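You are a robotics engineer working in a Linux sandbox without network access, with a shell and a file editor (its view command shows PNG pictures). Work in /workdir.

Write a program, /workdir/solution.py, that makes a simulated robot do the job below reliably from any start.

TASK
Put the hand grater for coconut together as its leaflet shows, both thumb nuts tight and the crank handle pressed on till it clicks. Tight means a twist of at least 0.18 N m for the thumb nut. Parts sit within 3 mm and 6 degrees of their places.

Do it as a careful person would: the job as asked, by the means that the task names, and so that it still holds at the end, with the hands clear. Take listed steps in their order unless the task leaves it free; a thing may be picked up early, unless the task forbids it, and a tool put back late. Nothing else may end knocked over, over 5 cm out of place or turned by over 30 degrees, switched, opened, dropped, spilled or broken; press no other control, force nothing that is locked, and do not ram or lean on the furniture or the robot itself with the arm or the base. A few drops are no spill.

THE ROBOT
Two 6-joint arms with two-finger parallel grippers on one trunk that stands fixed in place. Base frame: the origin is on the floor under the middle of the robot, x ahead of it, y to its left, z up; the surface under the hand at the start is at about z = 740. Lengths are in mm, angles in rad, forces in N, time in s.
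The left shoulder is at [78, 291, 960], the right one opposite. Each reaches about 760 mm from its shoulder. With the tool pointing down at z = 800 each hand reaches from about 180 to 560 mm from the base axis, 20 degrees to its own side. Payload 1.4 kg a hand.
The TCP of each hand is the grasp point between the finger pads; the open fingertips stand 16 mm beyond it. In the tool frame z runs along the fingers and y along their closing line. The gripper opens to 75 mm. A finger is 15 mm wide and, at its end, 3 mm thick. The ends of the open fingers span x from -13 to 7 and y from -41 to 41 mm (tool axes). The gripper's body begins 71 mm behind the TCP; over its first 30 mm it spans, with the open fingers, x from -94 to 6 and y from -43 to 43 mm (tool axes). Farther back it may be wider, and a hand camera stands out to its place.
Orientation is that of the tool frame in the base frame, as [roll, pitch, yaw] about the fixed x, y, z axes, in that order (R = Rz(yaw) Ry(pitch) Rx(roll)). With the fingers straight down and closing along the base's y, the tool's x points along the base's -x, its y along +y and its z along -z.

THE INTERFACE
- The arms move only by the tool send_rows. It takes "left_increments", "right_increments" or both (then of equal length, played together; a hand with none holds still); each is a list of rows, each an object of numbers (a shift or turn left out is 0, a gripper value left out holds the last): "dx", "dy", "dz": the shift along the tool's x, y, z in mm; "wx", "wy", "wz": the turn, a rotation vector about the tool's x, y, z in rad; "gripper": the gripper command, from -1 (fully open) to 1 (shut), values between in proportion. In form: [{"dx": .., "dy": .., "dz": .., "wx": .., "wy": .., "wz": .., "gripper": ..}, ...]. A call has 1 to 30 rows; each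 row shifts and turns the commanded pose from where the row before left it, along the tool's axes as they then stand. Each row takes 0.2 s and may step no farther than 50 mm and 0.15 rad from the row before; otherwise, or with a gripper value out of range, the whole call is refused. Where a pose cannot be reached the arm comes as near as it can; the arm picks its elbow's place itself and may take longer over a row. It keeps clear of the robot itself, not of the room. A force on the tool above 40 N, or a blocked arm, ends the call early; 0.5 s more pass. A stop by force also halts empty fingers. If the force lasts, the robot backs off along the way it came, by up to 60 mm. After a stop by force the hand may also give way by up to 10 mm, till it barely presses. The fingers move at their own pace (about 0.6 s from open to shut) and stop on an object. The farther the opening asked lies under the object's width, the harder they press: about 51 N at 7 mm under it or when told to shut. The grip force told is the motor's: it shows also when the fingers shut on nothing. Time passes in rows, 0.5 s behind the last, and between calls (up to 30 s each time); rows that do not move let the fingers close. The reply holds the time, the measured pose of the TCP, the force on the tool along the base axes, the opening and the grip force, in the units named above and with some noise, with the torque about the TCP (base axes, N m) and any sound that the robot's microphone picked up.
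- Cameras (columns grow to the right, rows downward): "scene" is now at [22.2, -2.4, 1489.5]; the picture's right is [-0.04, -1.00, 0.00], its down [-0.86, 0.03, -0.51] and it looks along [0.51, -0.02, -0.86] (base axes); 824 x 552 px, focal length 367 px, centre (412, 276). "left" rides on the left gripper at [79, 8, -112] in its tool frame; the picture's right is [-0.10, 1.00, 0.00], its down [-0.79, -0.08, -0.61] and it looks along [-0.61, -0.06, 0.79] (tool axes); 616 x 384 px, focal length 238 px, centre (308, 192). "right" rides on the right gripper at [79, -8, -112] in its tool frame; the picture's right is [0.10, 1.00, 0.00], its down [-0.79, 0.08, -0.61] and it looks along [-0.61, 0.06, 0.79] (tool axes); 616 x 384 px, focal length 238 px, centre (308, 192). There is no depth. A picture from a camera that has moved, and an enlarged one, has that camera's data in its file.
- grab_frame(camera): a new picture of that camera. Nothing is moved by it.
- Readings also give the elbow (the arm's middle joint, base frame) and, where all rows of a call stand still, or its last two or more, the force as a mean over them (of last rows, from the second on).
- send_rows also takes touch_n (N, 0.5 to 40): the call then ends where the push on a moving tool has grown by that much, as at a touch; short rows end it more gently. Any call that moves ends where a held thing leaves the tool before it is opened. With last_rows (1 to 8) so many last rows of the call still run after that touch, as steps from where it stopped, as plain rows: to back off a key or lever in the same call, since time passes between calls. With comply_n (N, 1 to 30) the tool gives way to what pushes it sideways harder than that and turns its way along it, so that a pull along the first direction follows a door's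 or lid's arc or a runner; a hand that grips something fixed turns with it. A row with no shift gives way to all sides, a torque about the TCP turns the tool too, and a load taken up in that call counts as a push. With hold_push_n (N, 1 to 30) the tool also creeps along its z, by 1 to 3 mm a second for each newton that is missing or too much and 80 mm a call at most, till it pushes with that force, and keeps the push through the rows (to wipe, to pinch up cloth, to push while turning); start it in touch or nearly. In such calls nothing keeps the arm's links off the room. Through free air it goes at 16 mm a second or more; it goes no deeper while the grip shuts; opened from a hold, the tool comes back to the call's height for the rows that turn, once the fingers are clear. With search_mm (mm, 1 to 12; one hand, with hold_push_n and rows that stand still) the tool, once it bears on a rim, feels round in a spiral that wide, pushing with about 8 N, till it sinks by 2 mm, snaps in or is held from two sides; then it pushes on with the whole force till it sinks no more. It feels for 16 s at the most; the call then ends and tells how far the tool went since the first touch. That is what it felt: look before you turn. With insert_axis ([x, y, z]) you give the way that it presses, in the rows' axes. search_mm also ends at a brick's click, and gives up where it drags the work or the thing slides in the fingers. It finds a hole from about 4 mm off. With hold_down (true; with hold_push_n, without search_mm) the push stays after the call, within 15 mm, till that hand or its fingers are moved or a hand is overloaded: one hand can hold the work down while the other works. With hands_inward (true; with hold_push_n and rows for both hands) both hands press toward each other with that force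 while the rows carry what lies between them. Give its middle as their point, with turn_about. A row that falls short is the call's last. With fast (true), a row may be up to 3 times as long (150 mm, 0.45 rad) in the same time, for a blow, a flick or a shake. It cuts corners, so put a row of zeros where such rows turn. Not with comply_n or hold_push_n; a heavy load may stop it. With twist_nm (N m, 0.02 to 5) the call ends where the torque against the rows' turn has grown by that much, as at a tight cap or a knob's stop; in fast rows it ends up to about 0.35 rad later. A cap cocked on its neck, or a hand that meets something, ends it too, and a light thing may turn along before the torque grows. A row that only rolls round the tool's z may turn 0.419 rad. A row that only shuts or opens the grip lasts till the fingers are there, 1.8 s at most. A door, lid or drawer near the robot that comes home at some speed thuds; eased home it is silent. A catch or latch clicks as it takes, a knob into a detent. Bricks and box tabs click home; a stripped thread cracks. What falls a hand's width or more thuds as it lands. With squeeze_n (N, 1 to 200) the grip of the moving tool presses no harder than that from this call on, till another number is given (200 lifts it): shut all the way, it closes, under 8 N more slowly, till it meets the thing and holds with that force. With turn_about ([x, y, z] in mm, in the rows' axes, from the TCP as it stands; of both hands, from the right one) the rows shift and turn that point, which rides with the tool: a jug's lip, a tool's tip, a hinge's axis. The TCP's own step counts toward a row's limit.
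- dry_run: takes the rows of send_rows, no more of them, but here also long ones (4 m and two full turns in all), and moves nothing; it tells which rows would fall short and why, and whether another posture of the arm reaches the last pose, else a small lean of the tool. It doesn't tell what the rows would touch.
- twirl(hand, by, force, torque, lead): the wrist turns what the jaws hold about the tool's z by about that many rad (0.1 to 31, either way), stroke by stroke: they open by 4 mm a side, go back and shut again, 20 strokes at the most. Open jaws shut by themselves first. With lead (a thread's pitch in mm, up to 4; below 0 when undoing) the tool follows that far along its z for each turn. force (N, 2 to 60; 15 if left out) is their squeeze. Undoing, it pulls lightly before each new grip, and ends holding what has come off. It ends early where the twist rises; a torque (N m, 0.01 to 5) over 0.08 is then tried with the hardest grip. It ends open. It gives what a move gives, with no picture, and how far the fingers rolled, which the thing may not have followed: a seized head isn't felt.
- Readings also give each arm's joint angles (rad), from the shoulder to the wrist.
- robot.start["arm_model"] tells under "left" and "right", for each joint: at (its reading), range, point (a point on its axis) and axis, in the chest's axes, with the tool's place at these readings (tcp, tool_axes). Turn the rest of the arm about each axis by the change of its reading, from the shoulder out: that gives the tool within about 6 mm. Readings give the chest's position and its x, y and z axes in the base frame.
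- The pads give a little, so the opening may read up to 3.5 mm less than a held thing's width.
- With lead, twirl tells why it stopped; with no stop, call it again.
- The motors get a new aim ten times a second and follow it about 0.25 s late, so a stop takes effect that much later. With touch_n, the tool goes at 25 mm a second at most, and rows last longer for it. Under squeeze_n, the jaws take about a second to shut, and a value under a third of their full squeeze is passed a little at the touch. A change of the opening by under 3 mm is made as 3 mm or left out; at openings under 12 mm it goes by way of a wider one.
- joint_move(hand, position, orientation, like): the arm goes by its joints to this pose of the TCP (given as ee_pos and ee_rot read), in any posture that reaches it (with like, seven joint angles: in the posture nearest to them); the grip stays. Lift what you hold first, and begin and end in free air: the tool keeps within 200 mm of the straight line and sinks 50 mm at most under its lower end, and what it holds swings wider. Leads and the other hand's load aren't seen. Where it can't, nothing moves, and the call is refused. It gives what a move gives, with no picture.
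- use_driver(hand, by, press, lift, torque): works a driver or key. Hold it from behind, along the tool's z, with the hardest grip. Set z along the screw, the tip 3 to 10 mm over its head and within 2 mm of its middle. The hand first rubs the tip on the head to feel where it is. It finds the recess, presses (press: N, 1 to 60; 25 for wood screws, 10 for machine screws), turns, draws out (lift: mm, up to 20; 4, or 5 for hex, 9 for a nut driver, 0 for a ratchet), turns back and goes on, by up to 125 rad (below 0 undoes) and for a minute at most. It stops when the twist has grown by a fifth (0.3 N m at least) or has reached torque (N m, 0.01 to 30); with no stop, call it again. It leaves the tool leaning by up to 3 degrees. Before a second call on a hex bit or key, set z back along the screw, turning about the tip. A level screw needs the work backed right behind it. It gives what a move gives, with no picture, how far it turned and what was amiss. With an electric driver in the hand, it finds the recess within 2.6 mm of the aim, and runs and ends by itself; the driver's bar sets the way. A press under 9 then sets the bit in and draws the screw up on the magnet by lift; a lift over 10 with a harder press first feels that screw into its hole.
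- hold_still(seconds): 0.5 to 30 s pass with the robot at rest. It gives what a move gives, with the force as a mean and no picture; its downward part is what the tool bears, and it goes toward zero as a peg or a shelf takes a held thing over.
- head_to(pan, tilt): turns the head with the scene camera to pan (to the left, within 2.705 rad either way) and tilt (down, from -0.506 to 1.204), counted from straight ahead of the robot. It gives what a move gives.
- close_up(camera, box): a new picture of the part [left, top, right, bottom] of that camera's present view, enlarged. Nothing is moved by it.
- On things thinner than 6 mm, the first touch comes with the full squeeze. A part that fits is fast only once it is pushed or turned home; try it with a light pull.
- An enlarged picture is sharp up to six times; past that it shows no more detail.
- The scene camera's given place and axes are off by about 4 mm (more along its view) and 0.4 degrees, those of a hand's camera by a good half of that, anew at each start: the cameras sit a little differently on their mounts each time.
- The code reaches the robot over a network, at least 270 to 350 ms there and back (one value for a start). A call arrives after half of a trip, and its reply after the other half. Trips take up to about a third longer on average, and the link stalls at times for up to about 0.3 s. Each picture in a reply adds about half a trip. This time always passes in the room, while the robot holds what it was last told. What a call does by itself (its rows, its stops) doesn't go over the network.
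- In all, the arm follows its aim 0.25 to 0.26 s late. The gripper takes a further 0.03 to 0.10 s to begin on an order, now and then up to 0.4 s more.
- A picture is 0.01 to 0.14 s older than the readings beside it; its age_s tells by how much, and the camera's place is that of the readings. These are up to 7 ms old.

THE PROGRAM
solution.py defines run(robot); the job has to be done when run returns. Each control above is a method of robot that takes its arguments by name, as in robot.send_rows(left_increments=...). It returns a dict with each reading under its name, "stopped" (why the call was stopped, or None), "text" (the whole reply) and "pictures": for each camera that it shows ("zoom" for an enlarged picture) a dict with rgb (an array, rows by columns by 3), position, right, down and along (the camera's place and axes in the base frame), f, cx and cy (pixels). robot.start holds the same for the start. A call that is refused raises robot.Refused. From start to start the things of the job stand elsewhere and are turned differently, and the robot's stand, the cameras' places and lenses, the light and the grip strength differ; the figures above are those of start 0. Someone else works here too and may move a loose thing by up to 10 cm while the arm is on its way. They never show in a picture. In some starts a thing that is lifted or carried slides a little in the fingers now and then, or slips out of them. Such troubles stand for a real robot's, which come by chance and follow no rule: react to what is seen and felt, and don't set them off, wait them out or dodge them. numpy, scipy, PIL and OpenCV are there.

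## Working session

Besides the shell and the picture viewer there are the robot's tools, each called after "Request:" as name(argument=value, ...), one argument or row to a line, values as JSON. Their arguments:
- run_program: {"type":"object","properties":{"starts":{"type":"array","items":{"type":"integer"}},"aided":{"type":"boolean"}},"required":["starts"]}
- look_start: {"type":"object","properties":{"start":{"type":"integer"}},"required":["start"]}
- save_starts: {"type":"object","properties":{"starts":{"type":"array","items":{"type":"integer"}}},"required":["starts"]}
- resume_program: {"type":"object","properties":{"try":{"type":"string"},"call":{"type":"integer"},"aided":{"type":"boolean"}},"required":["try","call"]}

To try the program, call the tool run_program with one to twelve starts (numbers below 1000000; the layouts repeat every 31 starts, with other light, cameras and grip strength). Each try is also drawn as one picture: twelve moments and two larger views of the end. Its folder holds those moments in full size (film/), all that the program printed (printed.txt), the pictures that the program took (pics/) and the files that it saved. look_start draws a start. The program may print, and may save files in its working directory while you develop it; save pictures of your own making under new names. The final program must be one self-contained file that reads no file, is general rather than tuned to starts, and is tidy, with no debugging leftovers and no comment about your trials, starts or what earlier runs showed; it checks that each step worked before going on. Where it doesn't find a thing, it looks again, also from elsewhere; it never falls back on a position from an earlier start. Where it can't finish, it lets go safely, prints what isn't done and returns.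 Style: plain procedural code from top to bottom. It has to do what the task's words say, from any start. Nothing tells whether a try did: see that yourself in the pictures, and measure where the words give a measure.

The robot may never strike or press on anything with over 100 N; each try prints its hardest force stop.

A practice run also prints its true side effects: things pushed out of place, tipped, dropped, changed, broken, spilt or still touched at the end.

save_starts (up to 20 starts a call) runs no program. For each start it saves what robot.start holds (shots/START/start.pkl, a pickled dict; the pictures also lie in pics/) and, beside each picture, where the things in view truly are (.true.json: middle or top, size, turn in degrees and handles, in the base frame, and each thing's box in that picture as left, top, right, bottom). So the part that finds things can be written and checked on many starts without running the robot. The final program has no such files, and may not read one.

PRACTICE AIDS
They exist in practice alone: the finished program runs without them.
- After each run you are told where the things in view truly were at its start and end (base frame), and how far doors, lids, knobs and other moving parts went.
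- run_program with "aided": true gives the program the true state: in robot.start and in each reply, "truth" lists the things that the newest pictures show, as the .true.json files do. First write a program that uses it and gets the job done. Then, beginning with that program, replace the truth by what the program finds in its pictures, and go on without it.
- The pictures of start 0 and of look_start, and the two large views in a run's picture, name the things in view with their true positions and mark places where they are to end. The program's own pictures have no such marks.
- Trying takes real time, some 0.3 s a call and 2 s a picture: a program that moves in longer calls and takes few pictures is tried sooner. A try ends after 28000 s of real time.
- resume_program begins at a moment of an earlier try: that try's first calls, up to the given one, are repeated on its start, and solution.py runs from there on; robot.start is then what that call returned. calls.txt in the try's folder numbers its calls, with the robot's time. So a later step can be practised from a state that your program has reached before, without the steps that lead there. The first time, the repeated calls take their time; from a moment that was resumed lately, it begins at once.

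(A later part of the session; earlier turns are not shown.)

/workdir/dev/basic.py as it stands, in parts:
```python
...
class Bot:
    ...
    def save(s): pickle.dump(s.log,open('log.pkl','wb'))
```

Request:
run_program(
  starts=[182,170,179,162,156,157,158,161,163,167,172,175],
  aided=false,
)

```text
start 182: the program ran to its end; ended at 1376 s after 653 calls; force stops 0; side effects: none; picture: runs/054_start182/film.png
truly, at the start (base frame, mm): grater frame middle [545.0, 176.0, 812.0], turned -4.0 degrees; catch pan middle [314.0, 381.0, 758.0], turned 3.0 degrees; bearing block middle [306.0, 284.0, 762.0], turned -95.0 degrees; bearing block middle [300.0, 74.0, 762.0], turned -164.0 degrees; pinned roller middle [394.0, 170.0, 763.0], turned 180.0 degrees; feed hopper middle [494.0, 365.0, 765.0], turned -92.0 degrees; wooden pusher middle [464.0, -31.0, 781.0], turned 82.0 degrees; crank handle middle [360.0, -50.0, 753.0], turned -30.0 degrees; thumb nut middle [296.0, 178.0, 754.0], turned 109.0 degrees; thumb nut middle [528.0, -2.0, 754.0], turned 172.0 degrees; coconut milk brick middle [343.0, -220.0, 758.0], turned 2.0 degrees; pandan paste box middle [438.0, -215.0, 757.0], turned -87.0 degrees; flour box middle [363.0, -310.0, 760.0], turned 0.0 degrees; shipping label middle [553.0, -210.0, 815.0], turned -90.0 degrees; label feeder middle [579.0, -210.0, 777.0], turned -90.0 degrees
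truly, at the end (base frame, mm): grater frame middle [465.0, 172.0, 812.0], turned -7.0 degrees; catch pan middle [464.0, 171.0, 776.0], turned -8.0 degrees; bearing block middle [405.0, 179.0, 844.0], turned -6.0 degrees; pinned roller middle [453.0, 173.0, 840.0], turned 83.0 degrees; feed hopper middle [465.0, 172.0, 893.0], turned 173.0 degrees; wooden pusher middle [464.0, 174.0, 915.0], turned -6.0 degrees; crank handle middle [346.0, 191.0, 814.0], turned 83.0 degrees; thumb nut middle [399.0, 124.0, 885.0], turned 38.0 degrees; thumb nut middle [531.0, 220.0, 885.0], turned 135.0 degrees; brown carton left bottom flap middle [343.0, -465.0, 749.0], turned to 0.0 degrees (shut 90.0, open 0.0); brown carton front bottom flap middle [339.0, -500.0, 742.0], turned to 0.0 degrees (shut 90.0, open 0.0); flour box middle [363.0, -310.0, 760.0], turned 0.0 degrees; brown carton left wall middle [433.0, -465.0, 749.0], turned to 2.0 degrees (shut 90.0, open 0.0); brown carton back bottom flap middle [339.0, -670.0, 752.0], turned to 0.0 degrees (shut 90.0, open 0.0); brown carton middle [433.0, -500.0, 742.0], turned -90.0 degrees; coconut milk brick middle [343.0, -220.0, 758.0], turned 2.0 degrees
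truly, parts that move: brown carton left bottom flap turns from 90 (shut) to 0 (open) degrees: 0 at the start, 0 to 0 on the way, 0 at the end; brown carton front bottom flap turns from 90 (shut) to 0 (open) degrees: 0 at the start, 0 to 0 on the way, 0 at the end; brown carton left wall turns from 90 (shut) to 0 (open) degrees: 2 at the start, 2 to 2 on the way, 2 at the end; brown carton back bottom flap turns from 90 (shut) to 0 (open) degrees: 0 at the start, 0 to 0 on the way, 0 at the end; brown carton left top flap turns from 90 (shut) to 0 (open) degrees: 0 at the start, 0 to 0 on the way, 0 at the end
The grater is put together.

start 170: the program ran to its end; ended at 1392 s after 651 calls; force stops 0; side effects: none; picture: runs/054_start170/film.png
truly, at the start (base frame, mm): grater frame middle [556.0, 45.0, 812.0], turned -88.0 degrees; catch pan middle [386.0, 254.0, 758.0], turned -176.0 degrees; bearing block middle [297.0, 183.0, 762.0], turned -90.0 degrees; bearing block middle [300.0, 69.0, 762.0], turned 101.0 degrees; pinned roller middle [405.0, 77.0, 763.0], turned 176.0 degrees; feed hopper middle [548.0, 255.0, 765.0], turned -101.0 degrees; wooden pusher middle [343.0, -236.0, 781.0], turned 33.0 degrees; crank handle middle [326.0, -120.0, 753.0], turned 20.0 degrees; thumb nut middle [474.0, -102.0, 754.0], turned -176.0 degrees; thumb nut middle [289.0, 119.0, 754.0], turned -1.0 degrees; coconut milk brick middle [343.0, -320.0, 758.0], turned 2.0 degrees; pandan paste box middle [438.0, -315.0, 757.0], turned -87.0 degrees; shipping label middle [553.0, -310.0, 815.0], turned -90.0 degrees; flour box middle [363.0, -410.0, 760.0], turned 0.0 degrees
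truly, at the end (base frame, mm): grater frame middle [397.0, 59.0, 812.0], turned -79.0 degrees; catch pan middle [396.0, 59.0, 776.0], turned 101.0 degrees; bearing block middle [409.0, 0.0, 844.0], turned -78.0 degrees; bearing block middle [385.0, 119.0, 844.0], turned 101.0 degrees; pinned roller middle [400.0, 47.0, 840.0], turned -168.0 degrees; feed hopper middle [396.0, 60.0, 893.0], turned 101.0 degrees; wooden pusher middle [396.0, 59.0, 915.0], turned 100.0 degrees; crank handle middle [418.0, -59.0, 813.0], turned -169.0 degrees; thumb nut middle [331.0, 107.0, 885.0], turned 179.0 degrees; thumb nut middle [463.0, 11.0, 885.0], turned 39.0 degrees; flour box middle [363.0, -410.0, 760.0], turned 0.0 degrees; brown carton left bottom flap middle [343.0, -565.0, 749.0], turned to 0.0 degrees (shut 90.0, open 0.0); coconut milk brick middle [343.0, -320.0, 758.0], turned 2.0 degrees; brown carton front bottom flap middle [339.0, -600.0, 742.0], turned to 0.0 degrees (shut 90.0, open 0.0); brown carton left wall middle [433.0, -565.0, 749.0], turned to 2.0 degrees (shut 90.0, open 0.0); brown carton middle [433.0, -600.0, 742.0], turned -90.0 degrees
truly, parts that move: brown carton left bottom flap turns from 90 (shut) to 0 (open) degrees: 0 at the start, 0 to 0 on the way, 0 at the end; brown carton front bottom flap turns from 90 (shut) to 0 (open) degrees: 0 at the start, 0 to 0 on the way, 0 at the end; brown carton left wall turns from 90 (shut) to 0 (open) degrees: 2 at the start, 2 to 2 on the way, 2 at the end
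frame: the left camera does not find the nut 2
The grater is put together.

start 179: the program ran to its end; ended at 1338 s after 631 calls; force stops 0; side effects: none; picture: runs/054_start179/film.png
truly, at the start (base frame, mm): grater frame middle [607.0, -78.0, 812.0], turned -95.0 degrees; catch pan middle [412.0, 116.0, 758.0], turned -97.0 degrees; bearing block middle [391.0, -66.0, 762.0], turned 89.0 degrees; bearing block middle [386.0, -170.0, 762.0], turned -14.0 degrees; pinned roller middle [466.0, -59.0, 763.0], turned 175.0 degrees; feed hopper middle [615.0, 118.0, 765.0], turned -93.0 degrees; wooden pusher middle [556.0, -245.0, 781.0], turned -33.0 degrees; crank handle middle [412.0, -299.0, 753.0], turned -27.0 degrees; thumb nut middle [337.0, -129.0, 754.0], turned 73.0 degrees; thumb nut middle [433.0, -390.0, 754.0], turned 93.0 degrees; coconut milk brick middle [393.0, -470.0, 758.0], turned 2.0 degrees; pandan paste box middle [488.0, -465.0, 757.0], turned -87.0 degrees; shipping label middle [603.0, -460.0, 815.0], turned -90.0 degrees; flour box middle [413.0, -560.0, 760.0], turned 0.0 degrees; label feeder middle [629.0, -460.0, 777.0], turned -90.0 degrees
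truly, at the end (base frame, mm): grater frame middle [477.0, -131.0, 812.0], turned -97.0 degrees; catch pan middle [477.0, -131.0, 776.0], turned -96.0 degrees; bearing block middle [484.0, -70.0, 844.0], turned 83.0 degrees; pinned roller middle [475.0, -143.0, 840.0], turned 173.0 degrees; feed hopper middle [478.0, -131.0, 893.0], turned -97.0 degrees; wooden pusher middle [477.0, -133.0, 915.0], turned 84.0 degrees; crank handle middle [464.0, -250.0, 813.0], turned -6.0 degrees; thumb nut middle [429.0, -65.0, 885.0], turned 96.0 degrees; thumb nut middle [525.0, -197.0, 885.0], turned 21.0 degrees; coconut milk brick middle [393.0, -470.0, 758.0], turned 2.0 degrees; flour box middle [413.0, -560.0, 760.0], turned 0.0 degrees; pandan paste box middle [488.0, -465.0, 757.0], turned -87.0 degrees; brown carton left bottom flap middle [393.0, -715.0, 749.0], turned to 0.0 degrees (shut 90.0, open 0.0); brown carton front bottom flap middle [389.0, -750.0, 742.0], turned to 0.0 degrees (shut 90.0, open 0.0)
truly, parts that move: brown carton left bottom flap turns from 90 (shut) to 0 (open) degrees: 0 at the start, 0 to 0 on the way, 0 at the end; brown carton front bottom flap turns from 90 (shut) to 0 (open) degrees: 0 at the start, 0 to 0 on the way, 0 at the end
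pusher: the right camera does not find the pusher
The grater is put together.

start 162: the program ran to its end; ended at 1607 s after 785 calls; force stops 0; side effects: none; picture: runs/054_start162/film.png
truly, at the start (base frame, mm): grater frame middle [627.0, 98.0, 812.0], turned -39.0 degrees; catch pan middle [264.0, 152.0, 758.0], turned -40.0 degrees; bearing block middle [355.0, 106.0, 762.0], turned -23.0 degrees; bearing block middle [319.0, 30.0, 762.0], turned -33.0 degrees; pinned roller middle [480.0, 22.0, 763.0], turned -141.0 degrees; feed hopper middle [456.0, 229.0, 765.0], turned -45.0 degrees; wooden pusher middle [672.0, -107.0, 781.0], turned -146.0 degrees; crank handle middle [594.0, -167.0, 753.0], turned 42.0 degrees; thumb nut middle [408.0, -4.0, 754.0], turned 132.0 degrees; thumb nut middle [482.0, -121.0, 754.0], turned 41.0 degrees
truly, at the end (base frame, mm): grater frame middle [434.0, 127.0, 812.0], turned -43.0 degrees; catch pan middle [434.0, 126.0, 776.0], turned -44.0 degrees; bearing block middle [479.0, 86.0, 844.0], turned -43.0 degrees; pinned roller middle [444.0, 119.0, 840.0], turned -133.0 degrees; feed hopper middle [434.0, 128.0, 893.0], turned -44.0 degrees; wooden pusher middle [435.0, 129.0, 915.0], turned -45.0 degrees; crank handle middle [520.0, 42.0, 813.0], turned -133.0 degrees; thumb nut middle [516.0, 126.0, 885.0], turned 16.0 degrees; thumb nut middle [353.0, 128.0, 885.0], turned -1.0 degrees; door lever middle [467.0, 766.0, 1021.0], turned to -0.0 degrees (shut 0.0, open 40.0)
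truly, parts that move: door lever turns from 0 (shut) to 40 (open) degrees: -0 at the start, -0 to -0 on the way, -0 at the end; light switch rocker turns from -7 (shut) to 7 (open) degrees: 7 at the start, 7 to 7 on the way, 7 at the end
pan: no free way for the right hand
The grater is put together.

start 156: the program ran to its end; ended at 1200 s after 549 calls; force stops 0; side effects: none; picture: runs/054_start156/film.png
truly, at the start (base frame, mm): grater frame middle [503.0, 27.0, 812.0], turned -85.0 degrees; catch pan middle [311.0, 216.0, 758.0], turned -175.0 degrees; bearing block middle [276.0, 115.0, 762.0], turned -96.0 degrees; bearing block middle [257.0, -60.0, 762.0], turned 148.0 degrees; pinned roller middle [352.0, 36.0, 763.0], turned -177.0 degrees; feed hopper middle [521.0, 226.0, 765.0], turned 176.0 degrees; wooden pusher middle [522.0, -227.0, 781.0], turned 175.0 degrees; crank handle middle [274.0, -188.0, 753.0], turned 9.0 degrees; thumb nut middle [494.0, -138.0, 754.0], turned 133.0 degrees; thumb nut middle [389.0, -240.0, 754.0], turned -125.0 degrees; coconut milk brick middle [293.0, -370.0, 758.0], turned 2.0 degrees; pandan paste box middle [388.0, -365.0, 757.0], turned -87.0 degrees; shipping label middle [503.0, -360.0, 815.0], turned -90.0 degrees; flour box middle [313.0, -460.0, 760.0], turned 0.0 degrees; label feeder middle [529.0, -360.0, 777.0], turned -90.0 degrees
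truly, at the end (base frame, mm): grater frame middle [402.0, 6.0, 812.0], turned -91.0 degrees; catch pan middle [403.0, 6.0, 776.0], turned 88.0 degrees; bearing block middle [401.0, -54.0, 844.0], turned 89.0 degrees; bearing block middle [403.0, 67.0, 844.0], turned -91.0 degrees; pinned roller middle [402.0, -7.0, 840.0], turned 179.0 degrees; feed hopper middle [402.0, 6.0, 893.0], turned 89.0 degrees; wooden pusher middle [400.0, 5.0, 915.0], turned -91.0 degrees; thumb nut middle [348.0, 67.0, 885.0], turned 130.0 degrees; thumb nut middle [456.0, -55.0, 885.0], turned 38.0 degrees; flour box middle [313.0, -460.0, 760.0], turned 0.0 degrees; coconut milk brick middle [293.0, -370.0, 758.0], turned 2.0 degrees; brown carton left bottom flap middle [293.0, -615.0, 749.0], turned to 0.0 degrees (shut 90.0, open 0.0); brown carton front bottom flap middle [289.0, -650.0, 742.0], turned to 0.0 degrees (shut 90.0, open 0.0); pandan paste box middle [388.0, -365.0, 757.0], turned -87.0 degrees; brown carton left wall middle [383.0, -615.0, 749.0], turned to 2.0 degrees (shut 90.0, open 0.0); brown carton middle [383.0, -650.0, 742.0], turned -90.0 degrees
truly, parts that move: brown carton left bottom flap turns from 90 (shut) to 0 (open) degrees: 0 at the start, 0 to 0 on the way, 0 at the end; brown carton front bottom flap turns from 90 (shut) to 0 (open) degrees: 0 at the start, 0 to 0 on the way, 0 at the end; brown carton left wall turns from 90 (shut) to 0 (open) degrees: 2 at the start, 2 to 2 on the way, 2 at the end
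The grater is put together.

start 157: the program ran to its end; ended at 1395 s after 770 calls; force stops 0; side effects: none; picture: runs/054_start157/film.png
truly, at the start (base frame, mm): grater frame middle [545.0, 35.0, 812.0], turned 175.0 degrees; catch pan middle [365.0, 284.0, 758.0], turned -172.0 degrees; bearing block middle [422.0, 175.0, 762.0], turned 88.0 degrees; bearing block middle [312.0, 57.0, 762.0], turned 11.0 degrees; pinned roller middle [388.0, 56.0, 763.0], turned 180.0 degrees; feed hopper middle [563.0, 221.0, 765.0], turned -98.0 degrees; wooden pusher middle [465.0, -124.0, 781.0], turned 35.0 degrees; crank handle middle [340.0, -107.0, 753.0], turned 11.0 degrees; thumb nut middle [314.0, -34.0, 754.0], turned -9.0 degrees; thumb nut middle [442.0, -204.0, 754.0], turned -147.0 degrees; coconut milk brick middle [343.0, -320.0, 758.0], turned 2.0 degrees; pandan paste box middle [438.0, -315.0, 757.0], turned -87.0 degrees; shipping label middle [553.0, -310.0, 815.0], turned -90.0 degrees; flour box middle [363.0, -410.0, 760.0], turned 0.0 degrees
truly, at the end (base frame, mm): grater frame middle [545.0, 35.0, 812.0], turned 175.0 degrees; catch pan middle [548.0, 69.0, 779.0], turned 177.0 degrees; bearing block middle [422.0, 175.0, 762.0], turned 88.0 degrees; bearing block middle [312.0, 57.0, 762.0], turned 11.0 degrees; pinned roller middle [388.0, 56.0, 763.0], turned 180.0 degrees; feed hopper middle [563.0, 221.0, 765.0], turned -98.0 degrees; wooden pusher middle [465.0, -124.0, 781.0], turned 35.0 degrees; crank handle middle [340.0, -107.0, 753.0], turned 11.0 degrees; thumb nut middle [314.0, -34.0, 754.0], turned -9.0 degrees; thumb nut middle [442.0, -204.0, 754.0], turned -147.0 degrees; flour box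 middle [363.0, -410.0, 760.0], turned 0.0 degrees; brown carton left bottom flap middle [343.0, -565.0, 749.0], turned to 0.0 degrees (shut 90.0, open 0.0); coconut milk brick middle [343.0, -320.0, 758.0], turned 2.0 degrees; brown carton front bottom flap middle [339.0, -600.0, 742.0], turned to 0.0 degrees (shut 90.0, open 0.0); brown carton left wall middle [433.0, -565.0, 749.0], turned to 2.0 degrees (shut 90.0, open 0.0); pandan paste box middle [438.0, -315.0, 757.0], turned -87.0 degrees
truly, parts that move: brown carton left bottom flap turns from 90 (shut) to 0 (open) degrees: 0 at the start, 0 to 0 on the way, 0 at the end; brown carton front bottom flap turns from 90 (shut) to 0 (open) degrees: 0 at the start, 0 to 0 on the way, 0 at the end; brown carton left wall turns from 90 (shut) to 0 (open) degrees: 2 at the start, 2 to 2 on the way, 2 at the end; brown carton left top flap turns from 90 (shut) to 0 (open) degrees: 0 at the start, 0 to 0 on the way, 0 at the end
pan: the left camera does not find the pan
pan: the pan cannot be found
pan: the pan cannot be found
pan: the pan cannot be found
pan: the pan cannot be found
pan: the pan cannot be found
pan: the pan cannot be found
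pan: the pan cannot be found
the pan could not be fitted
Not done: pan, frame, block 1, block 2, frame, roller, hopper, nut 1, nut 2, crank, pusher

start 158: the program ran to its end; ended at 1500 s after 723 calls; force stops 0; side effects: none; picture: runs/054_start158/film.png
truly, at the start (base frame, mm): grater frame middle [599.0, -131.0, 812.0], turned 79.0 degrees; catch pan middle [415.0, 130.0, 758.0], turned 93.0 degrees; bearing block middle [345.0, -2.0, 762.0], turned -52.0 degrees; bearing block middle [471.0, -221.0, 762.0], turned 177.0 degrees; pinned roller middle [423.0, -70.0, 763.0], turned 176.0 degrees; feed hopper middle [582.0, 75.0, 765.0], turned -95.0 degrees; wooden pusher middle [402.0, -371.0, 781.0], turned 171.0 degrees; crank handle middle [391.0, -274.0, 753.0], turned 0.0 degrees; thumb nut middle [364.0, -202.0, 754.0], turned -143.0 degrees; thumb nut middle [587.0, -361.0, 754.0], turned 88.0 degrees; coconut milk brick middle [393.0, -470.0, 758.0], turned 2.0 degrees; pandan paste box middle [488.0, -465.0, 757.0], turned -87.0 degrees; flour box middle [413.0, -560.0, 760.0], turned 0.0 degrees; shipping label middle [603.0, -460.0, 815.0], turned -90.0 degrees; label feeder middle [629.0, -460.0, 777.0], turned -90.0 degrees
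truly, at the end (base frame, mm): grater frame middle [499.0, -177.0, 812.0], turned 79.0 degrees; catch pan middle [499.0, -177.0, 776.0], turned 80.0 degrees; bearing block middle [488.0, -236.0, 844.0], turned -101.0 degrees; pinned roller middle [496.0, -190.0, 840.0], turned 169.0 degrees; feed hopper middle [499.0, -178.0, 893.0], turned -101.0 degrees; wooden pusher middle [498.0, -178.0, 915.0], turned 79.0 degrees; crank handle middle [477.0, -296.0, 813.0], turned -10.0 degrees; thumb nut middle [456.0, -108.0, 885.0], turned -143.0 degrees; thumb nut middle [542.0, -246.0, 885.0], turned -150.0 degrees; coconut milk brick middle [393.0, -470.0, 758.0], turned 2.0 degrees; flour box middle [413.0, -560.0, 760.0], turned 0.0 degrees; pandan paste box middle [488.0, -465.0, 757.0], turned -87.0 degrees; brown carton left bottom flap middle [393.0, -715.0, 749.0], turned to 0.0 degrees (shut 90.0, open 0.0); brown carton front bottom flap middle [389.0, -750.0, 742.0], turned to 0.0 degrees (shut 90.0, open 0.0); shipping label middle [603.0, -460.0, 815.0], turned -90.0 degrees; brown carton left wall middle [483.0, -715.0, 749.0], turned to 2.0 degrees (shut 90.0, open 0.0)
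truly, parts that move: brown carton left bottom flap turns from 90 (shut) to 0 (open) degrees: 0 at the start, 0 to 0 on the way, 0 at the end; brown carton front bottom flap turns from 90 (shut) to 0 (open) degrees: 0 at the start, 0 to 0 on the way, 0 at the end; brown carton left wall turns from 90 (shut) to 0 (open) degrees: 2 at the start, 2 to 2 on the way, 2 at the end; brown carton left top flap turns from 90 (shut) to 0 (open) degrees: 0 at the start, 0 to 0 on the way, 0 at the end
block 2: the right arm stopped: stopped in row 5 (right hand): the held thing left the tool; the commanded pose is now the measured one
The grater is put together.

start 161: the program ran to its end; ended at 1410 s after 650 calls; force stops 0; side effects: none; picture: runs/054_start161/film.png
truly, at the start (base frame, mm): grater frame middle [547.0, 63.0, 812.0], turned -87.0 degrees; catch pan middle [363.0, 291.0, 758.0], turned 175.0 degrees; bearing block middle [330.0, 179.0, 762.0], turned -108.0 degrees; bearing block middle [323.0, 30.0, 762.0], turned -72.0 degrees; pinned roller middle [405.0, 39.0, 763.0], turned 176.0 degrees; feed hopper middle [543.0, 265.0, 765.0], turned -90.0 degrees; wooden pusher middle [490.0, -121.0, 781.0], turned -119.0 degrees; crank handle middle [314.0, -127.0, 753.0], turned -1.0 degrees; thumb nut middle [406.0, -122.0, 754.0], turned -63.0 degrees; thumb nut middle [480.0, -222.0, 754.0], turned 14.0 degrees; flour box middle [363.0, -410.0, 760.0], turned 0.0 degrees; brown carton left bottom flap middle [343.0, -565.0, 749.0], turned to 0.0 degrees (shut 90.0, open 0.0); coconut milk brick middle [343.0, -320.0, 758.0], turned 2.0 degrees; brown carton front bottom flap middle [339.0, -600.0, 742.0], turned to 0.0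 degrees (shut 90.0, open 0.0); brown carton left wall middle [433.0, -565.0, 749.0], turned to 2.0 degrees (shut 90.0, open 0.0); pandan paste box middle [438.0, -315.0, 757.0], turned -87.0 degrees
truly, at the end (base frame, mm): grater frame middle [419.0, 65.0, 812.0], turned -97.0 degrees; catch pan middle [419.0, 65.0, 776.0], turned 82.0 degrees; bearing block middle [412.0, 5.0, 844.0], turned -97.0 degrees; bearing block middle [427.0, 126.0, 844.0], turned -97.0 degrees; pinned roller middle [417.0, 53.0, 840.0], turned 173.0 degrees; feed hopper middle [420.0, 65.0, 893.0], turned 83.0 degrees; wooden pusher middle [419.0, 67.0, 915.0], turned 84.0 degrees; thumb nut middle [372.0, 132.0, 885.0], turned -85.0 degrees; thumb nut middle [466.0, -1.0, 885.0], turned 52.0 degrees; flour box middle [363.0, -410.0, 760.0], turned 0.0 degrees; brown carton left bottom flap middle [343.0, -565.0, 749.0], turned to 0.0 degrees (shut 90.0, open 0.0); brown carton front bottom flap middle [339.0, -600.0, 742.0], turned to 0.0 degrees (shut 90.0, open 0.0); coconut milk brick middle [343.0, -320.0, 758.0], turned 2.0 degrees; brown carton left wall middle [433.0, -565.0, 749.0], turned to 2.0 degrees (shut 90.0, open 0.0); pandan paste box middle [438.0, -315.0, 757.0], turned -87.0 degrees; brown carton back bottom flap middle [339.0, -770.0, 752.0], turned to 0.0 degrees (shut 90.0, open 0.0)
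truly, parts that move: brown carton left bottom flap turns from 90 (shut) to 0 (open) degrees: 0 at the start, 0 to 0 on the way, 0 at the end; brown carton front bottom flap turns from 90 (shut) to 0 (open) degrees: 0 at the start, 0 to 0 on the way, 0 at the end; brown carton left wall turns from 90 (shut) to 0 (open) degrees: 2 at the start, 2 to 2 on the way, 2 at the end; brown carton back bottom flap turns from 90 (shut) to 0 (open) degrees: 0 at the start, 0 to 0 on the way, 0 at the end; brown carton left top flap turns from 90 (shut) to 0 (open) degrees: 0 at the start, 0 to 0 on the way, 0 at the end
block 2: the left camera does not find the block 2
The grater is put together.

start 163: the program ran to its end; ended at 1394 s after 633 calls; force stops 0; side effects: none; picture: runs/054_start163/film.png
truly, at the start (base frame, mm): grater frame middle [573.0, 10.0, 812.0], turned -90.0 degrees; catch pan middle [409.0, 219.0, 758.0], turned 80.0 degrees; bearing block middle [341.0, 117.0, 762.0], turned 17.0 degrees; bearing block middle [370.0, 52.0, 762.0], turned 56.0 degrees; pinned roller middle [444.0, 20.0, 763.0], turned -180.0 degrees; feed hopper middle [593.0, 218.0, 765.0], turned 89.0 degrees; wooden pusher middle [505.0, -148.0, 781.0], turned -80.0 degrees; crank handle middle [385.0, -171.0, 753.0], turned 0.0 degrees; thumb nut middle [353.0, -98.0, 754.0], turned 0.0 degrees; thumb nut middle [472.0, -268.0, 754.0], turned 99.0 degrees; coconut milk brick middle [393.0, -370.0, 758.0], turned 2.0 degrees; pandan paste box middle [488.0, -365.0, 757.0], turned -87.0 degrees; shipping label middle [603.0, -360.0, 815.0], turned -90.0 degrees; flour box middle [413.0, -460.0, 760.0], turned 0.0 degrees
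truly, at the end (base frame, mm): grater frame middle [434.0, -2.0, 812.0], turned -96.0 degrees; catch pan middle [434.0, -2.0, 776.0], turned 83.0 degrees; bearing block middle [427.0, -62.0, 844.0], turned -96.0 degrees; bearing block middle [440.0, 59.0, 844.0], turned 84.0 degrees; pinned roller middle [432.0, -15.0, 840.0], turned 174.0 degrees; feed hopper middle [435.0, -2.0, 893.0], turned 84.0 degrees; wooden pusher middle [433.0, -2.0, 915.0], turned -96.0 degrees; thumb nut middle [482.0, -67.0, 885.0], turned -67.0 degrees; thumb nut middle [385.0, 64.0, 885.0], turned 106.0 degrees; flour box middle [413.0, -460.0, 760.0], turned 0.0 degrees; coconut milk brick middle [393.0, -370.0, 758.0], turned 2.0 degrees; brown carton left bottom flap middle [393.0, -615.0, 749.0], turned to 0.0 degrees (shut 90.0, open 0.0); brown carton front bottom flap middle [389.0, -650.0, 742.0], turned to 0.0 degrees (shut 90.0, open 0.0); pandan paste box middle [488.0, -365.0, 757.0], turned -87.0 degrees; brown carton left wall middle [483.0, -615.0, 749.0], turned to 2.0 degrees (shut 90.0, open 0.0); brown carton middle [483.0, -650.0, 742.0], turned -90.0 degrees
truly, parts that move: brown carton left bottom flap turns from 90 (shut) to 0 (open) degrees: 0 at the start, 0 to 0 on the way, 0 at the end; brown carton front bottom flap turns from 90 (shut) to 0 (open) degrees: 0 at the start, 0 to 0 on the way, 0 at the end; brown carton left wall turns from 90 (shut) to 0 (open) degrees: 2 at the start, 2 to 2 on the way, 2 at the end
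The grater is put together.

start 167: the program ran to its end; ended at 1271 s after 612 calls; force stops 0; side effects: none; picture: runs/054_start167/film.png
truly, at the start (base frame, mm): grater frame middle [573.0, 410.0, 812.0], turned -90.0 degrees; catch pan middle [399.0, 627.0, 758.0], turned -90.0 degrees; bearing block middle [356.0, 414.0, 762.0], turned -144.0 degrees; bearing block middle [337.0, 301.0, 762.0], turned -93.0 degrees; pinned roller middle [429.0, 447.0, 763.0], turned 180.0 degrees; feed hopper middle [575.0, 621.0, 765.0], turned -92.0 degrees; wooden pusher middle [504.0, 143.0, 781.0], turned -153.0 degrees; crank handle middle [393.0, 217.0, 753.0], turned -8.0 degrees; thumb nut middle [631.0, 238.0, 754.0], turned -72.0 degrees; thumb nut middle [474.0, 259.0, 754.0], turned -92.0 degrees; brown carton front bottom flap middle [389.0, -250.0, 742.0], turned to 0.0 degrees (shut 90.0, open 0.0); brown carton left bottom flap middle [393.0, -215.0, 749.0], turned to 0.0 degrees (shut 90.0, open 0.0); brown carton middle [483.0, -250.0, 742.0], turned -90.0 degrees; brown carton back bottom flap middle [389.0, -420.0, 752.0], turned to 0.0 degrees (shut 90.0, open 0.0); brown carton left wall middle [483.0, -215.0, 749.0], turned to 2.0 degrees (shut 90.0, open 0.0); brown carton back wall middle [483.0, -420.0, 752.0], turned to 178.0 degrees (shut 90.0, open 0.0)
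truly, at the end (base frame, mm): grater frame middle [480.0, 416.0, 812.0], turned -83.0 degrees; catch pan middle [480.0, 416.0, 776.0], turned -82.0 degrees; bearing block middle [487.0, 357.0, 844.0], turned -83.0 degrees; bearing block middle [472.0, 476.0, 844.0], turned -83.0 degrees; pinned roller middle [481.0, 403.0, 840.0], turned -173.0 degrees; feed hopper middle [480.0, 416.0, 893.0], turned -83.0 degrees; wooden pusher middle [478.0, 415.0, 915.0], turned -83.0 degrees; crank handle middle [496.0, 296.0, 813.0], turned 8.0 degrees; thumb nut middle [418.0, 469.0, 885.0], turned -55.0 degrees; thumb nut middle [541.0, 363.0, 885.0], turned -120.0 degrees; brown carton back bottom flap middle [389.0, -420.0, 752.0], turned to 0.0 degrees (shut 90.0, open 0.0); brown carton back wall middle [483.0, -420.0, 752.0], turned to 178.0 degrees (shut 90.0, open 0.0); brown carton front bottom flap middle [389.0, -250.0, 742.0], turned to 0.0 degrees (shut 90.0, open 0.0); brown carton left bottom flap middle [393.0, -215.0, 749.0], turned to 0.0 degrees (shut 90.0, open 0.0); red tape gun middle [512.0, -676.0, 769.0], turned 10.0 degrees
truly, parts that move: brown carton front bottom flap turns from 90 (shut) to 0 (open) degrees: 0 at the start, 0 to 0 on the way, 0 at the end; brown carton left bottom flap turns from 90 (shut) to 0 (open) degrees: 0 at the start, 0 to 0 on the way, 0 at the end; brown carton back bottom flap turns from 90 (shut) to 0 (open) degrees: 0 at the start, 0 to 0 on the way, 0 at the end; brown carton left wall turns from 90 (shut) to 0 (open) degrees: 2 at the start, 2 to 2 on the way, 2 at the end; brown carton back wall turns from 90 (shut) to 0 (open) degrees: 178 at the start, 178 to 178 on the way, 178 at the end; brown carton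 left top flap turns from 90 (shut) to 0 (open) degrees: 0 at the start, 0 to 0 on the way, 0 at the end; brown carton back top flap turns from 90 (shut) to 0 (open) degrees: 0 at the start, 0 to 0 on the way, 0 at the end
The grater is put together.

start 172: the program ran to its end; ended at 1216 s after 578 calls; force stops 0; side effects: none; picture: runs/054_start172/film.png
truly, at the start (base frame, mm): grater frame middle [458.0, -70.0, 812.0], turned -100.0 degrees; catch pan middle [238.0, 165.0, 758.0], turned -7.0 degrees; bearing block middle [334.0, 145.0, 762.0], turned 96.0 degrees; bearing block middle [208.0, -73.0, 762.0], turned 18.0 degrees; pinned roller middle [305.0, -27.0, 763.0], turned -179.0 degrees; feed hopper middle [455.0, 142.0, 765.0], turned -101.0 degrees; wooden pusher middle [450.0, -247.0, 781.0], turned -110.0 degrees; crank handle middle [230.0, -220.0, 753.0], turned 1.0 degrees; thumb nut middle [366.0, -250.0, 754.0], turned -110.0 degrees; thumb nut middle [294.0, -295.0, 754.0], turned 82.0 degrees; shipping label middle [453.0, -410.0, 815.0], turned -90.0 degrees; pandan paste box middle [338.0, -415.0, 757.0], turned -87.0 degrees; coconut milk brick middle [243.0, -420.0, 758.0], turned 2.0 degrees; label feeder middle [479.0, -410.0, 777.0], turned -90.0 degrees; flour box middle [263.0, -510.0, 760.0], turned 0.0 degrees; grater leaflet middle [679.0, -75.0, 873.0], turned -90.0 degrees
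truly, at the end (base frame, mm): grater frame middle [458.0, -70.0, 812.0], turned -100.0 degrees; catch pan middle [457.0, -70.0, 776.0], turned -100.0 degrees; bearing block middle [468.0, -11.0, 844.0], turned 80.0 degrees; pinned roller middle [456.0, -83.0, 840.0], turned 170.0 degrees; feed hopper middle [457.0, -70.0, 893.0], turned -101.0 degrees; wooden pusher middle [457.0, -70.0, 915.0], turned 79.0 degrees; crank handle middle [433.0, -188.0, 813.0], turned 170.0 degrees; thumb nut middle [414.0, -2.0, 885.0], turned -132.0 degrees; thumb nut middle [501.0, -139.0, 885.0], turned -2.0 degrees; coconut milk brick middle [243.0, -420.0, 758.0], turned 2.0 degrees; flour box middle [263.0, -510.0, 760.0], turned 0.0 degrees; pandan paste box middle [338.0, -415.0, 757.0], turned -87.0 degrees; brown carton left bottom flap middle [243.0, -665.0, 749.0], turned to 0.0 degrees (shut 90.0, open 0.0); shipping label middle [453.0, -410.0, 815.0], turned -90.0 degrees; brown carton front bottom flap middle [239.0, -700.0, 742.0], turned to 0.0 degrees (shut 90.0, open 0.0); brown carton left wall middle [333.0, -665.0, 749.0], turned to 2.0 degrees (shut 90.0, open 0.0)
truly, parts that move: brown carton left bottom flap turns from 90 (shut) to 0 (open) degrees: 0 at the start, 0 to 0 on the way, 0 at the end; brown carton left wall turns from 90 (shut) to 0 (open) degrees: 2 at the start, 2 to 2 on the way, 2 at the end; brown carton front bottom flap turns from 90 (shut) to 0 (open) degrees: 0 at the start, 0 to 0 on the way, 0 at the end
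pusher: the right camera does not find the pusher
pusher: the right arm stopped: stopped in row 1 (right hand): the held thing left the tool; the commanded pose is now the measured one
The grater is put together.

start 175: the program ran to its end; ended at 1283 s after 615 calls; force stops 0; side effects: none; picture: runs/054_start175/film.png
truly, at the start (base frame, mm): grater frame middle [575.0, -20.0, 812.0], turned -90.0 degrees; catch pan middle [420.0, 208.0, 758.0], turned 3.0 degrees; bearing block middle [346.0, -35.0, 762.0], turned 9.0 degrees; bearing block middle [345.0, 26.0, 762.0], turned -18.0 degrees; pinned roller middle [444.0, 20.0, 763.0], turned -180.0 degrees; feed hopper middle [592.0, 181.0, 765.0], turned -90.0 degrees; wooden pusher middle [491.0, -229.0, 781.0], turned 22.0 degrees; crank handle middle [371.0, -163.0, 753.0], turned -1.0 degrees; thumb nut middle [653.0, -204.0, 754.0], turned -55.0 degrees; thumb nut middle [491.0, -153.0, 754.0], turned -91.0 degrees; coconut milk brick middle [393.0, -370.0, 758.0], turned 2.0 degrees; pandan paste box middle [488.0, -365.0, 757.0], turned -87.0 degrees; flour box middle [413.0, -460.0, 760.0], turned 0.0 degrees; shipping label middle [603.0, -360.0, 815.0], turned -90.0 degrees; label feeder middle [629.0, -360.0, 777.0], turned -90.0 degrees
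truly, at the end (base frame, mm): grater frame middle [448.0, 8.0, 812.0], turned -86.0 degrees; catch pan middle [449.0, 7.0, 776.0], turned -85.0 degrees; bearing block middle [453.0, -52.0, 844.0], turned -85.0 degrees; bearing block middle [444.0, 68.0, 844.0], turned 95.0 degrees; pinned roller middle [449.0, -5.0, 840.0], turned -175.0 degrees; feed hopper middle [447.0, 8.0, 893.0], turned 95.0 degrees; wooden pusher middle [446.0, 7.0, 915.0], turned 95.0 degrees; thumb nut middle [507.0, -48.0, 885.0], turned -68.0 degrees; thumb nut middle [388.0, 63.0, 885.0], turned -92.0 degrees; flour box middle [413.0, -460.0, 760.0], turned 0.0 degrees; coconut milk brick middle [393.0, -370.0, 758.0], turned 2.0 degrees; brown carton left bottom flap middle [393.0, -615.0, 749.0], turned to 0.0 degrees (shut 90.0, open 0.0); brown carton front bottom flap middle [389.0, -650.0, 742.0], turned to 0.0 degrees (shut 90.0, open 0.0); pandan paste box middle [488.0, -365.0, 757.0], turned -87.0 degrees; brown carton left wall middle [483.0, -615.0, 749.0], turned to 2.0 degrees (shut 90.0, open 0.0); brown carton middle [483.0, -650.0, 742.0], turned -90.0 degrees
truly, parts that move: brown carton left bottom flap turns from 90 (shut) to 0 (open) degrees: 0 at the start, 0 to 0 on the way, 0 at the end; brown carton front bottom flap turns from 90 (shut) to 0 (open) degrees: 0 at the start, 0 to 0 on the way, 0 at the end; brown carton left wall turns from 90 (shut) to 0 (open) degrees: 2 at the start, 2 to 2 on the way, 2 at the end
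nut 2: the right camera does not find the nut 2
The grater is put together.
```

```bash
cd /workdir; cp solution.py tmp/solution_054.py; cp -r src tmp/src_054; ls runs/054_start157 runs/054_start157/film; ls runs/054_start157/pics | wc -l; head -5 runs/054_start157/calls.txt | cut -c1-300; for s in 156 161 163 175; do grep -c -i snap runs/054_start$s/calls.txt; done; sed -n 60,125p runs/054_start157/calls.txt | cut -c1-140
```

```text
runs/054_start157:
calls.txt
film
film.png
pics
printed.txt
solution.py

runs/054_start157/film:
00_0s.png
01_47s.png
02_88s.png
03_145s.png
04_208s.png
05_337s.png
06_474s.png
07_689s.png
08_806s.png
09_998s.png
10_1175s.png
11_1395s.png
950
1 3.4 s send_rows
2 5.1 s send_rows
3 6.5 s hold_still
4 8.4 s send_rows
5 8.7 s grab_frame
0
0
0
0
60 83.0 s close_up
61 84.8 s send_rows
62 85.2 s close_up
63 88.2 s send_rows
64 88.5 s close_up
65 92.2 s send_rows
66 93.4 s send_rows
67 94.8 s hold_still
68 96.2 s send_rows
69 96.5 s close_up
70 100.4 s send_rows
71 103.0 s send_rows
72 103.3 s close_up
73 106.5 s send_rows
74 106.8 s close_up
75 110.1 s send_rows
76 110.5 s close_up
77 114.2 s send_rows
78 114.5 s close_up
79 118.2 s send_rows
80 118.5 s close_up
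81 122.2 s send_rows
82 122.5 s close_up
83 126.1 s send_rows
84 126.4 s close_up
85 129.5 s send_rows
86 129.9 s close_up
87 131.2 s send_rows
88 132.5 s send_rows
89 134.1 s send_rows
90 134.5 s close_up
91 136.5 s send_rows
92 137.8 s send_rows
93 139.1 s hold_still
94 144.9 s send_rows
95 145.2 s grab_frame
96 148.6 s send_rows
97 149.0 s grab_frame
98 152.8 s send_rows
99 153.1 s grab_frame
100 157.4 s send_rows
101 157.8 s grab_frame
102 160.8 s send_rows
103 161.2 s grab_frame
104 164.2 s send_rows
105 164.6 s grab_frame
106 168.0 s send_rows
107 168.3 s grab_frame
108 171.3 s send_rows
109 171.7 s grab_frame
110 174.7 s send_rows
111 175.1 s grab_frame
112 177.0 s send_rows
113 178.3 s send_rows
114 178.6 s grab_frame
115 180.1 s send_rows
116 185.6 s send_rows
117 185.9 s close_up
118 191.9 s send_rows
119 192.3 s close_up
120 193.8 s send_rows
121 195.2 s send_rows
122 196.2 s send_rows
123 197.5 s send_rows
124 198.8 s send_rows
125 200.1 s hold_still
```

View /workdir/runs/054_start157/film.png

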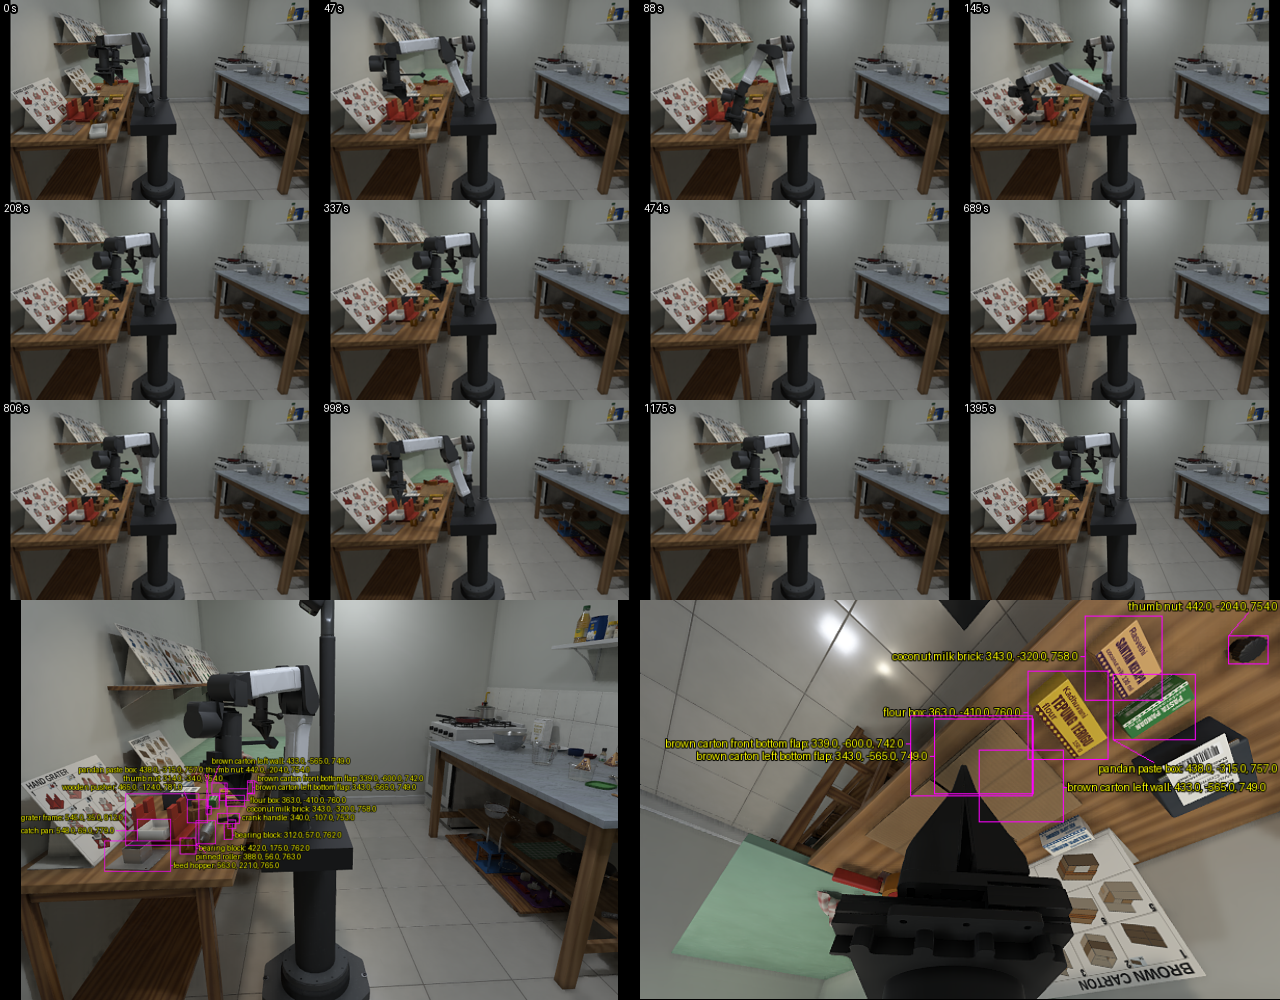

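```bash
cd /workdir; ls runs/054_start157/pics | grep png | sed -n 60,110p | tr '\n' ' '; sed -n 125,150p runs/054_start157/calls.txt | tr '\n' ';'; cat runs/054_start157/pics/$(ls runs/054_start157/pics | grep json | sed -n 80p)
```

```text
119_left.png 122_left.png 124_left.png 127_left.png 129_left.png 131_left.png 134_left.png 136_left.png 139_left.png 143_zoom.png 145_zoom.png 154_zoom.png 158_zoom.png 162_zoom.png 166_zoom.png 169_zoom.png 172_left.png 174_left.png 175_zoom.png 179_right.png 180_zoom.png 182_right.png 186_left.png 187_zoom.png 188_zoom.png 189_zoom.png 191_left.png 192_zoom.png 194_left.png 198_right.png 199_zoom.png 201_right.png 202_zoom.png 203_zoom.png 204_zoom.png 205_zoom.png 209_left.png 210_zoom.png 211_zoom.png 212_zoom.png 214_left.png 216_left.png 217_zoom.png 218_zoom.png 219_zoom.png 220_zoom.png 224_right.png 225_zoom.png 227_right.png 228_zoom.png 229_zoom.png 125 200.1 s hold_still;126 204.1 s send_rows;127 204.4 s close_up;128 208.3 s send_rows;129 211.9 s send_rows;130 212.2 s close_up;131 216.2 s send_rows;132 222.1 s send_rows;133 222.5 s close_up;134 228.9 s send_rows;135 234.9 s send_rows;136 235.2 s close_up;137 241.6 s send_rows;138 244.7 s send_rows;139 245.1 s close_up;140 251.9 s send_rows;141 252.3 s grab_frame;142 259.4 s send_rows;143 259.7 s grab_frame;144 260.6 s close_up;145 264.5 s send_rows;146 268.0 s send_rows;147 268.4 s grab_frame;148 269.3 s close_up;149 276.0 s send_rows;150 276.4 s grab_frame;{"position": [361.1, -24.2, 1105.8], "right": [0.9296, 0.3688, -0.0011], "down": [0.2899, -0.7292, 0.62], "along": [0.2279, -0.5766, -0.7847], "f": 721.1, "cx": -162.2, "cy": 247.9, "age_s": 0.022}
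```

```bash
cd /workdir; ls runs/054_start157/pics | grep png | sed -n 40,78p | tr '\n' ' '; python - <<'E'
from PIL import Image, ImageDraw
import glob
names=['139_left','143_zoom','145_zoom','154_zoom','158_zoom','162_zoom','166_zoom','169_zoom','172_left']
W=Image.new('RGB',(616*3,420*3))
for i,n in enumerate(names):
    im=Image.open(f'/workdir/runs/054_start157/pics/{n}.png').convert('RGB'); im.thumbnail((616,420)); ImageDraw.Draw(im).text((4,4),n,fill=(255,255,0)); W.paste(im,(i%3*616,i//3*420))
W.save('tmp/a.png')
E
```

```text
057_zoom.png 058_zoom.png 059_zoom.png 062_right.png 065_right.png 068_right.png 073_zoom.png 075_zoom.png 078_zoom.png 084_zoom.png 088_zoom.png 091_zoom.png 093_zoom.png 096_zoom.png 098_zoom.png 101_zoom.png 103_zoom.png 106_zoom.png 110_zoom.png 117_left.png 119_left.png 122_left.png 124_left.png 127_left.png 129_left.png 131_left.png 134_left.png 136_left.png 139_left.png 143_zoom.png 145_zoom.png 154_zoom.png 158_zoom.png 162_zoom.png 166_zoom.png 169_zoom.png 172_left.png 174_left.png 175_zoom.png 
```

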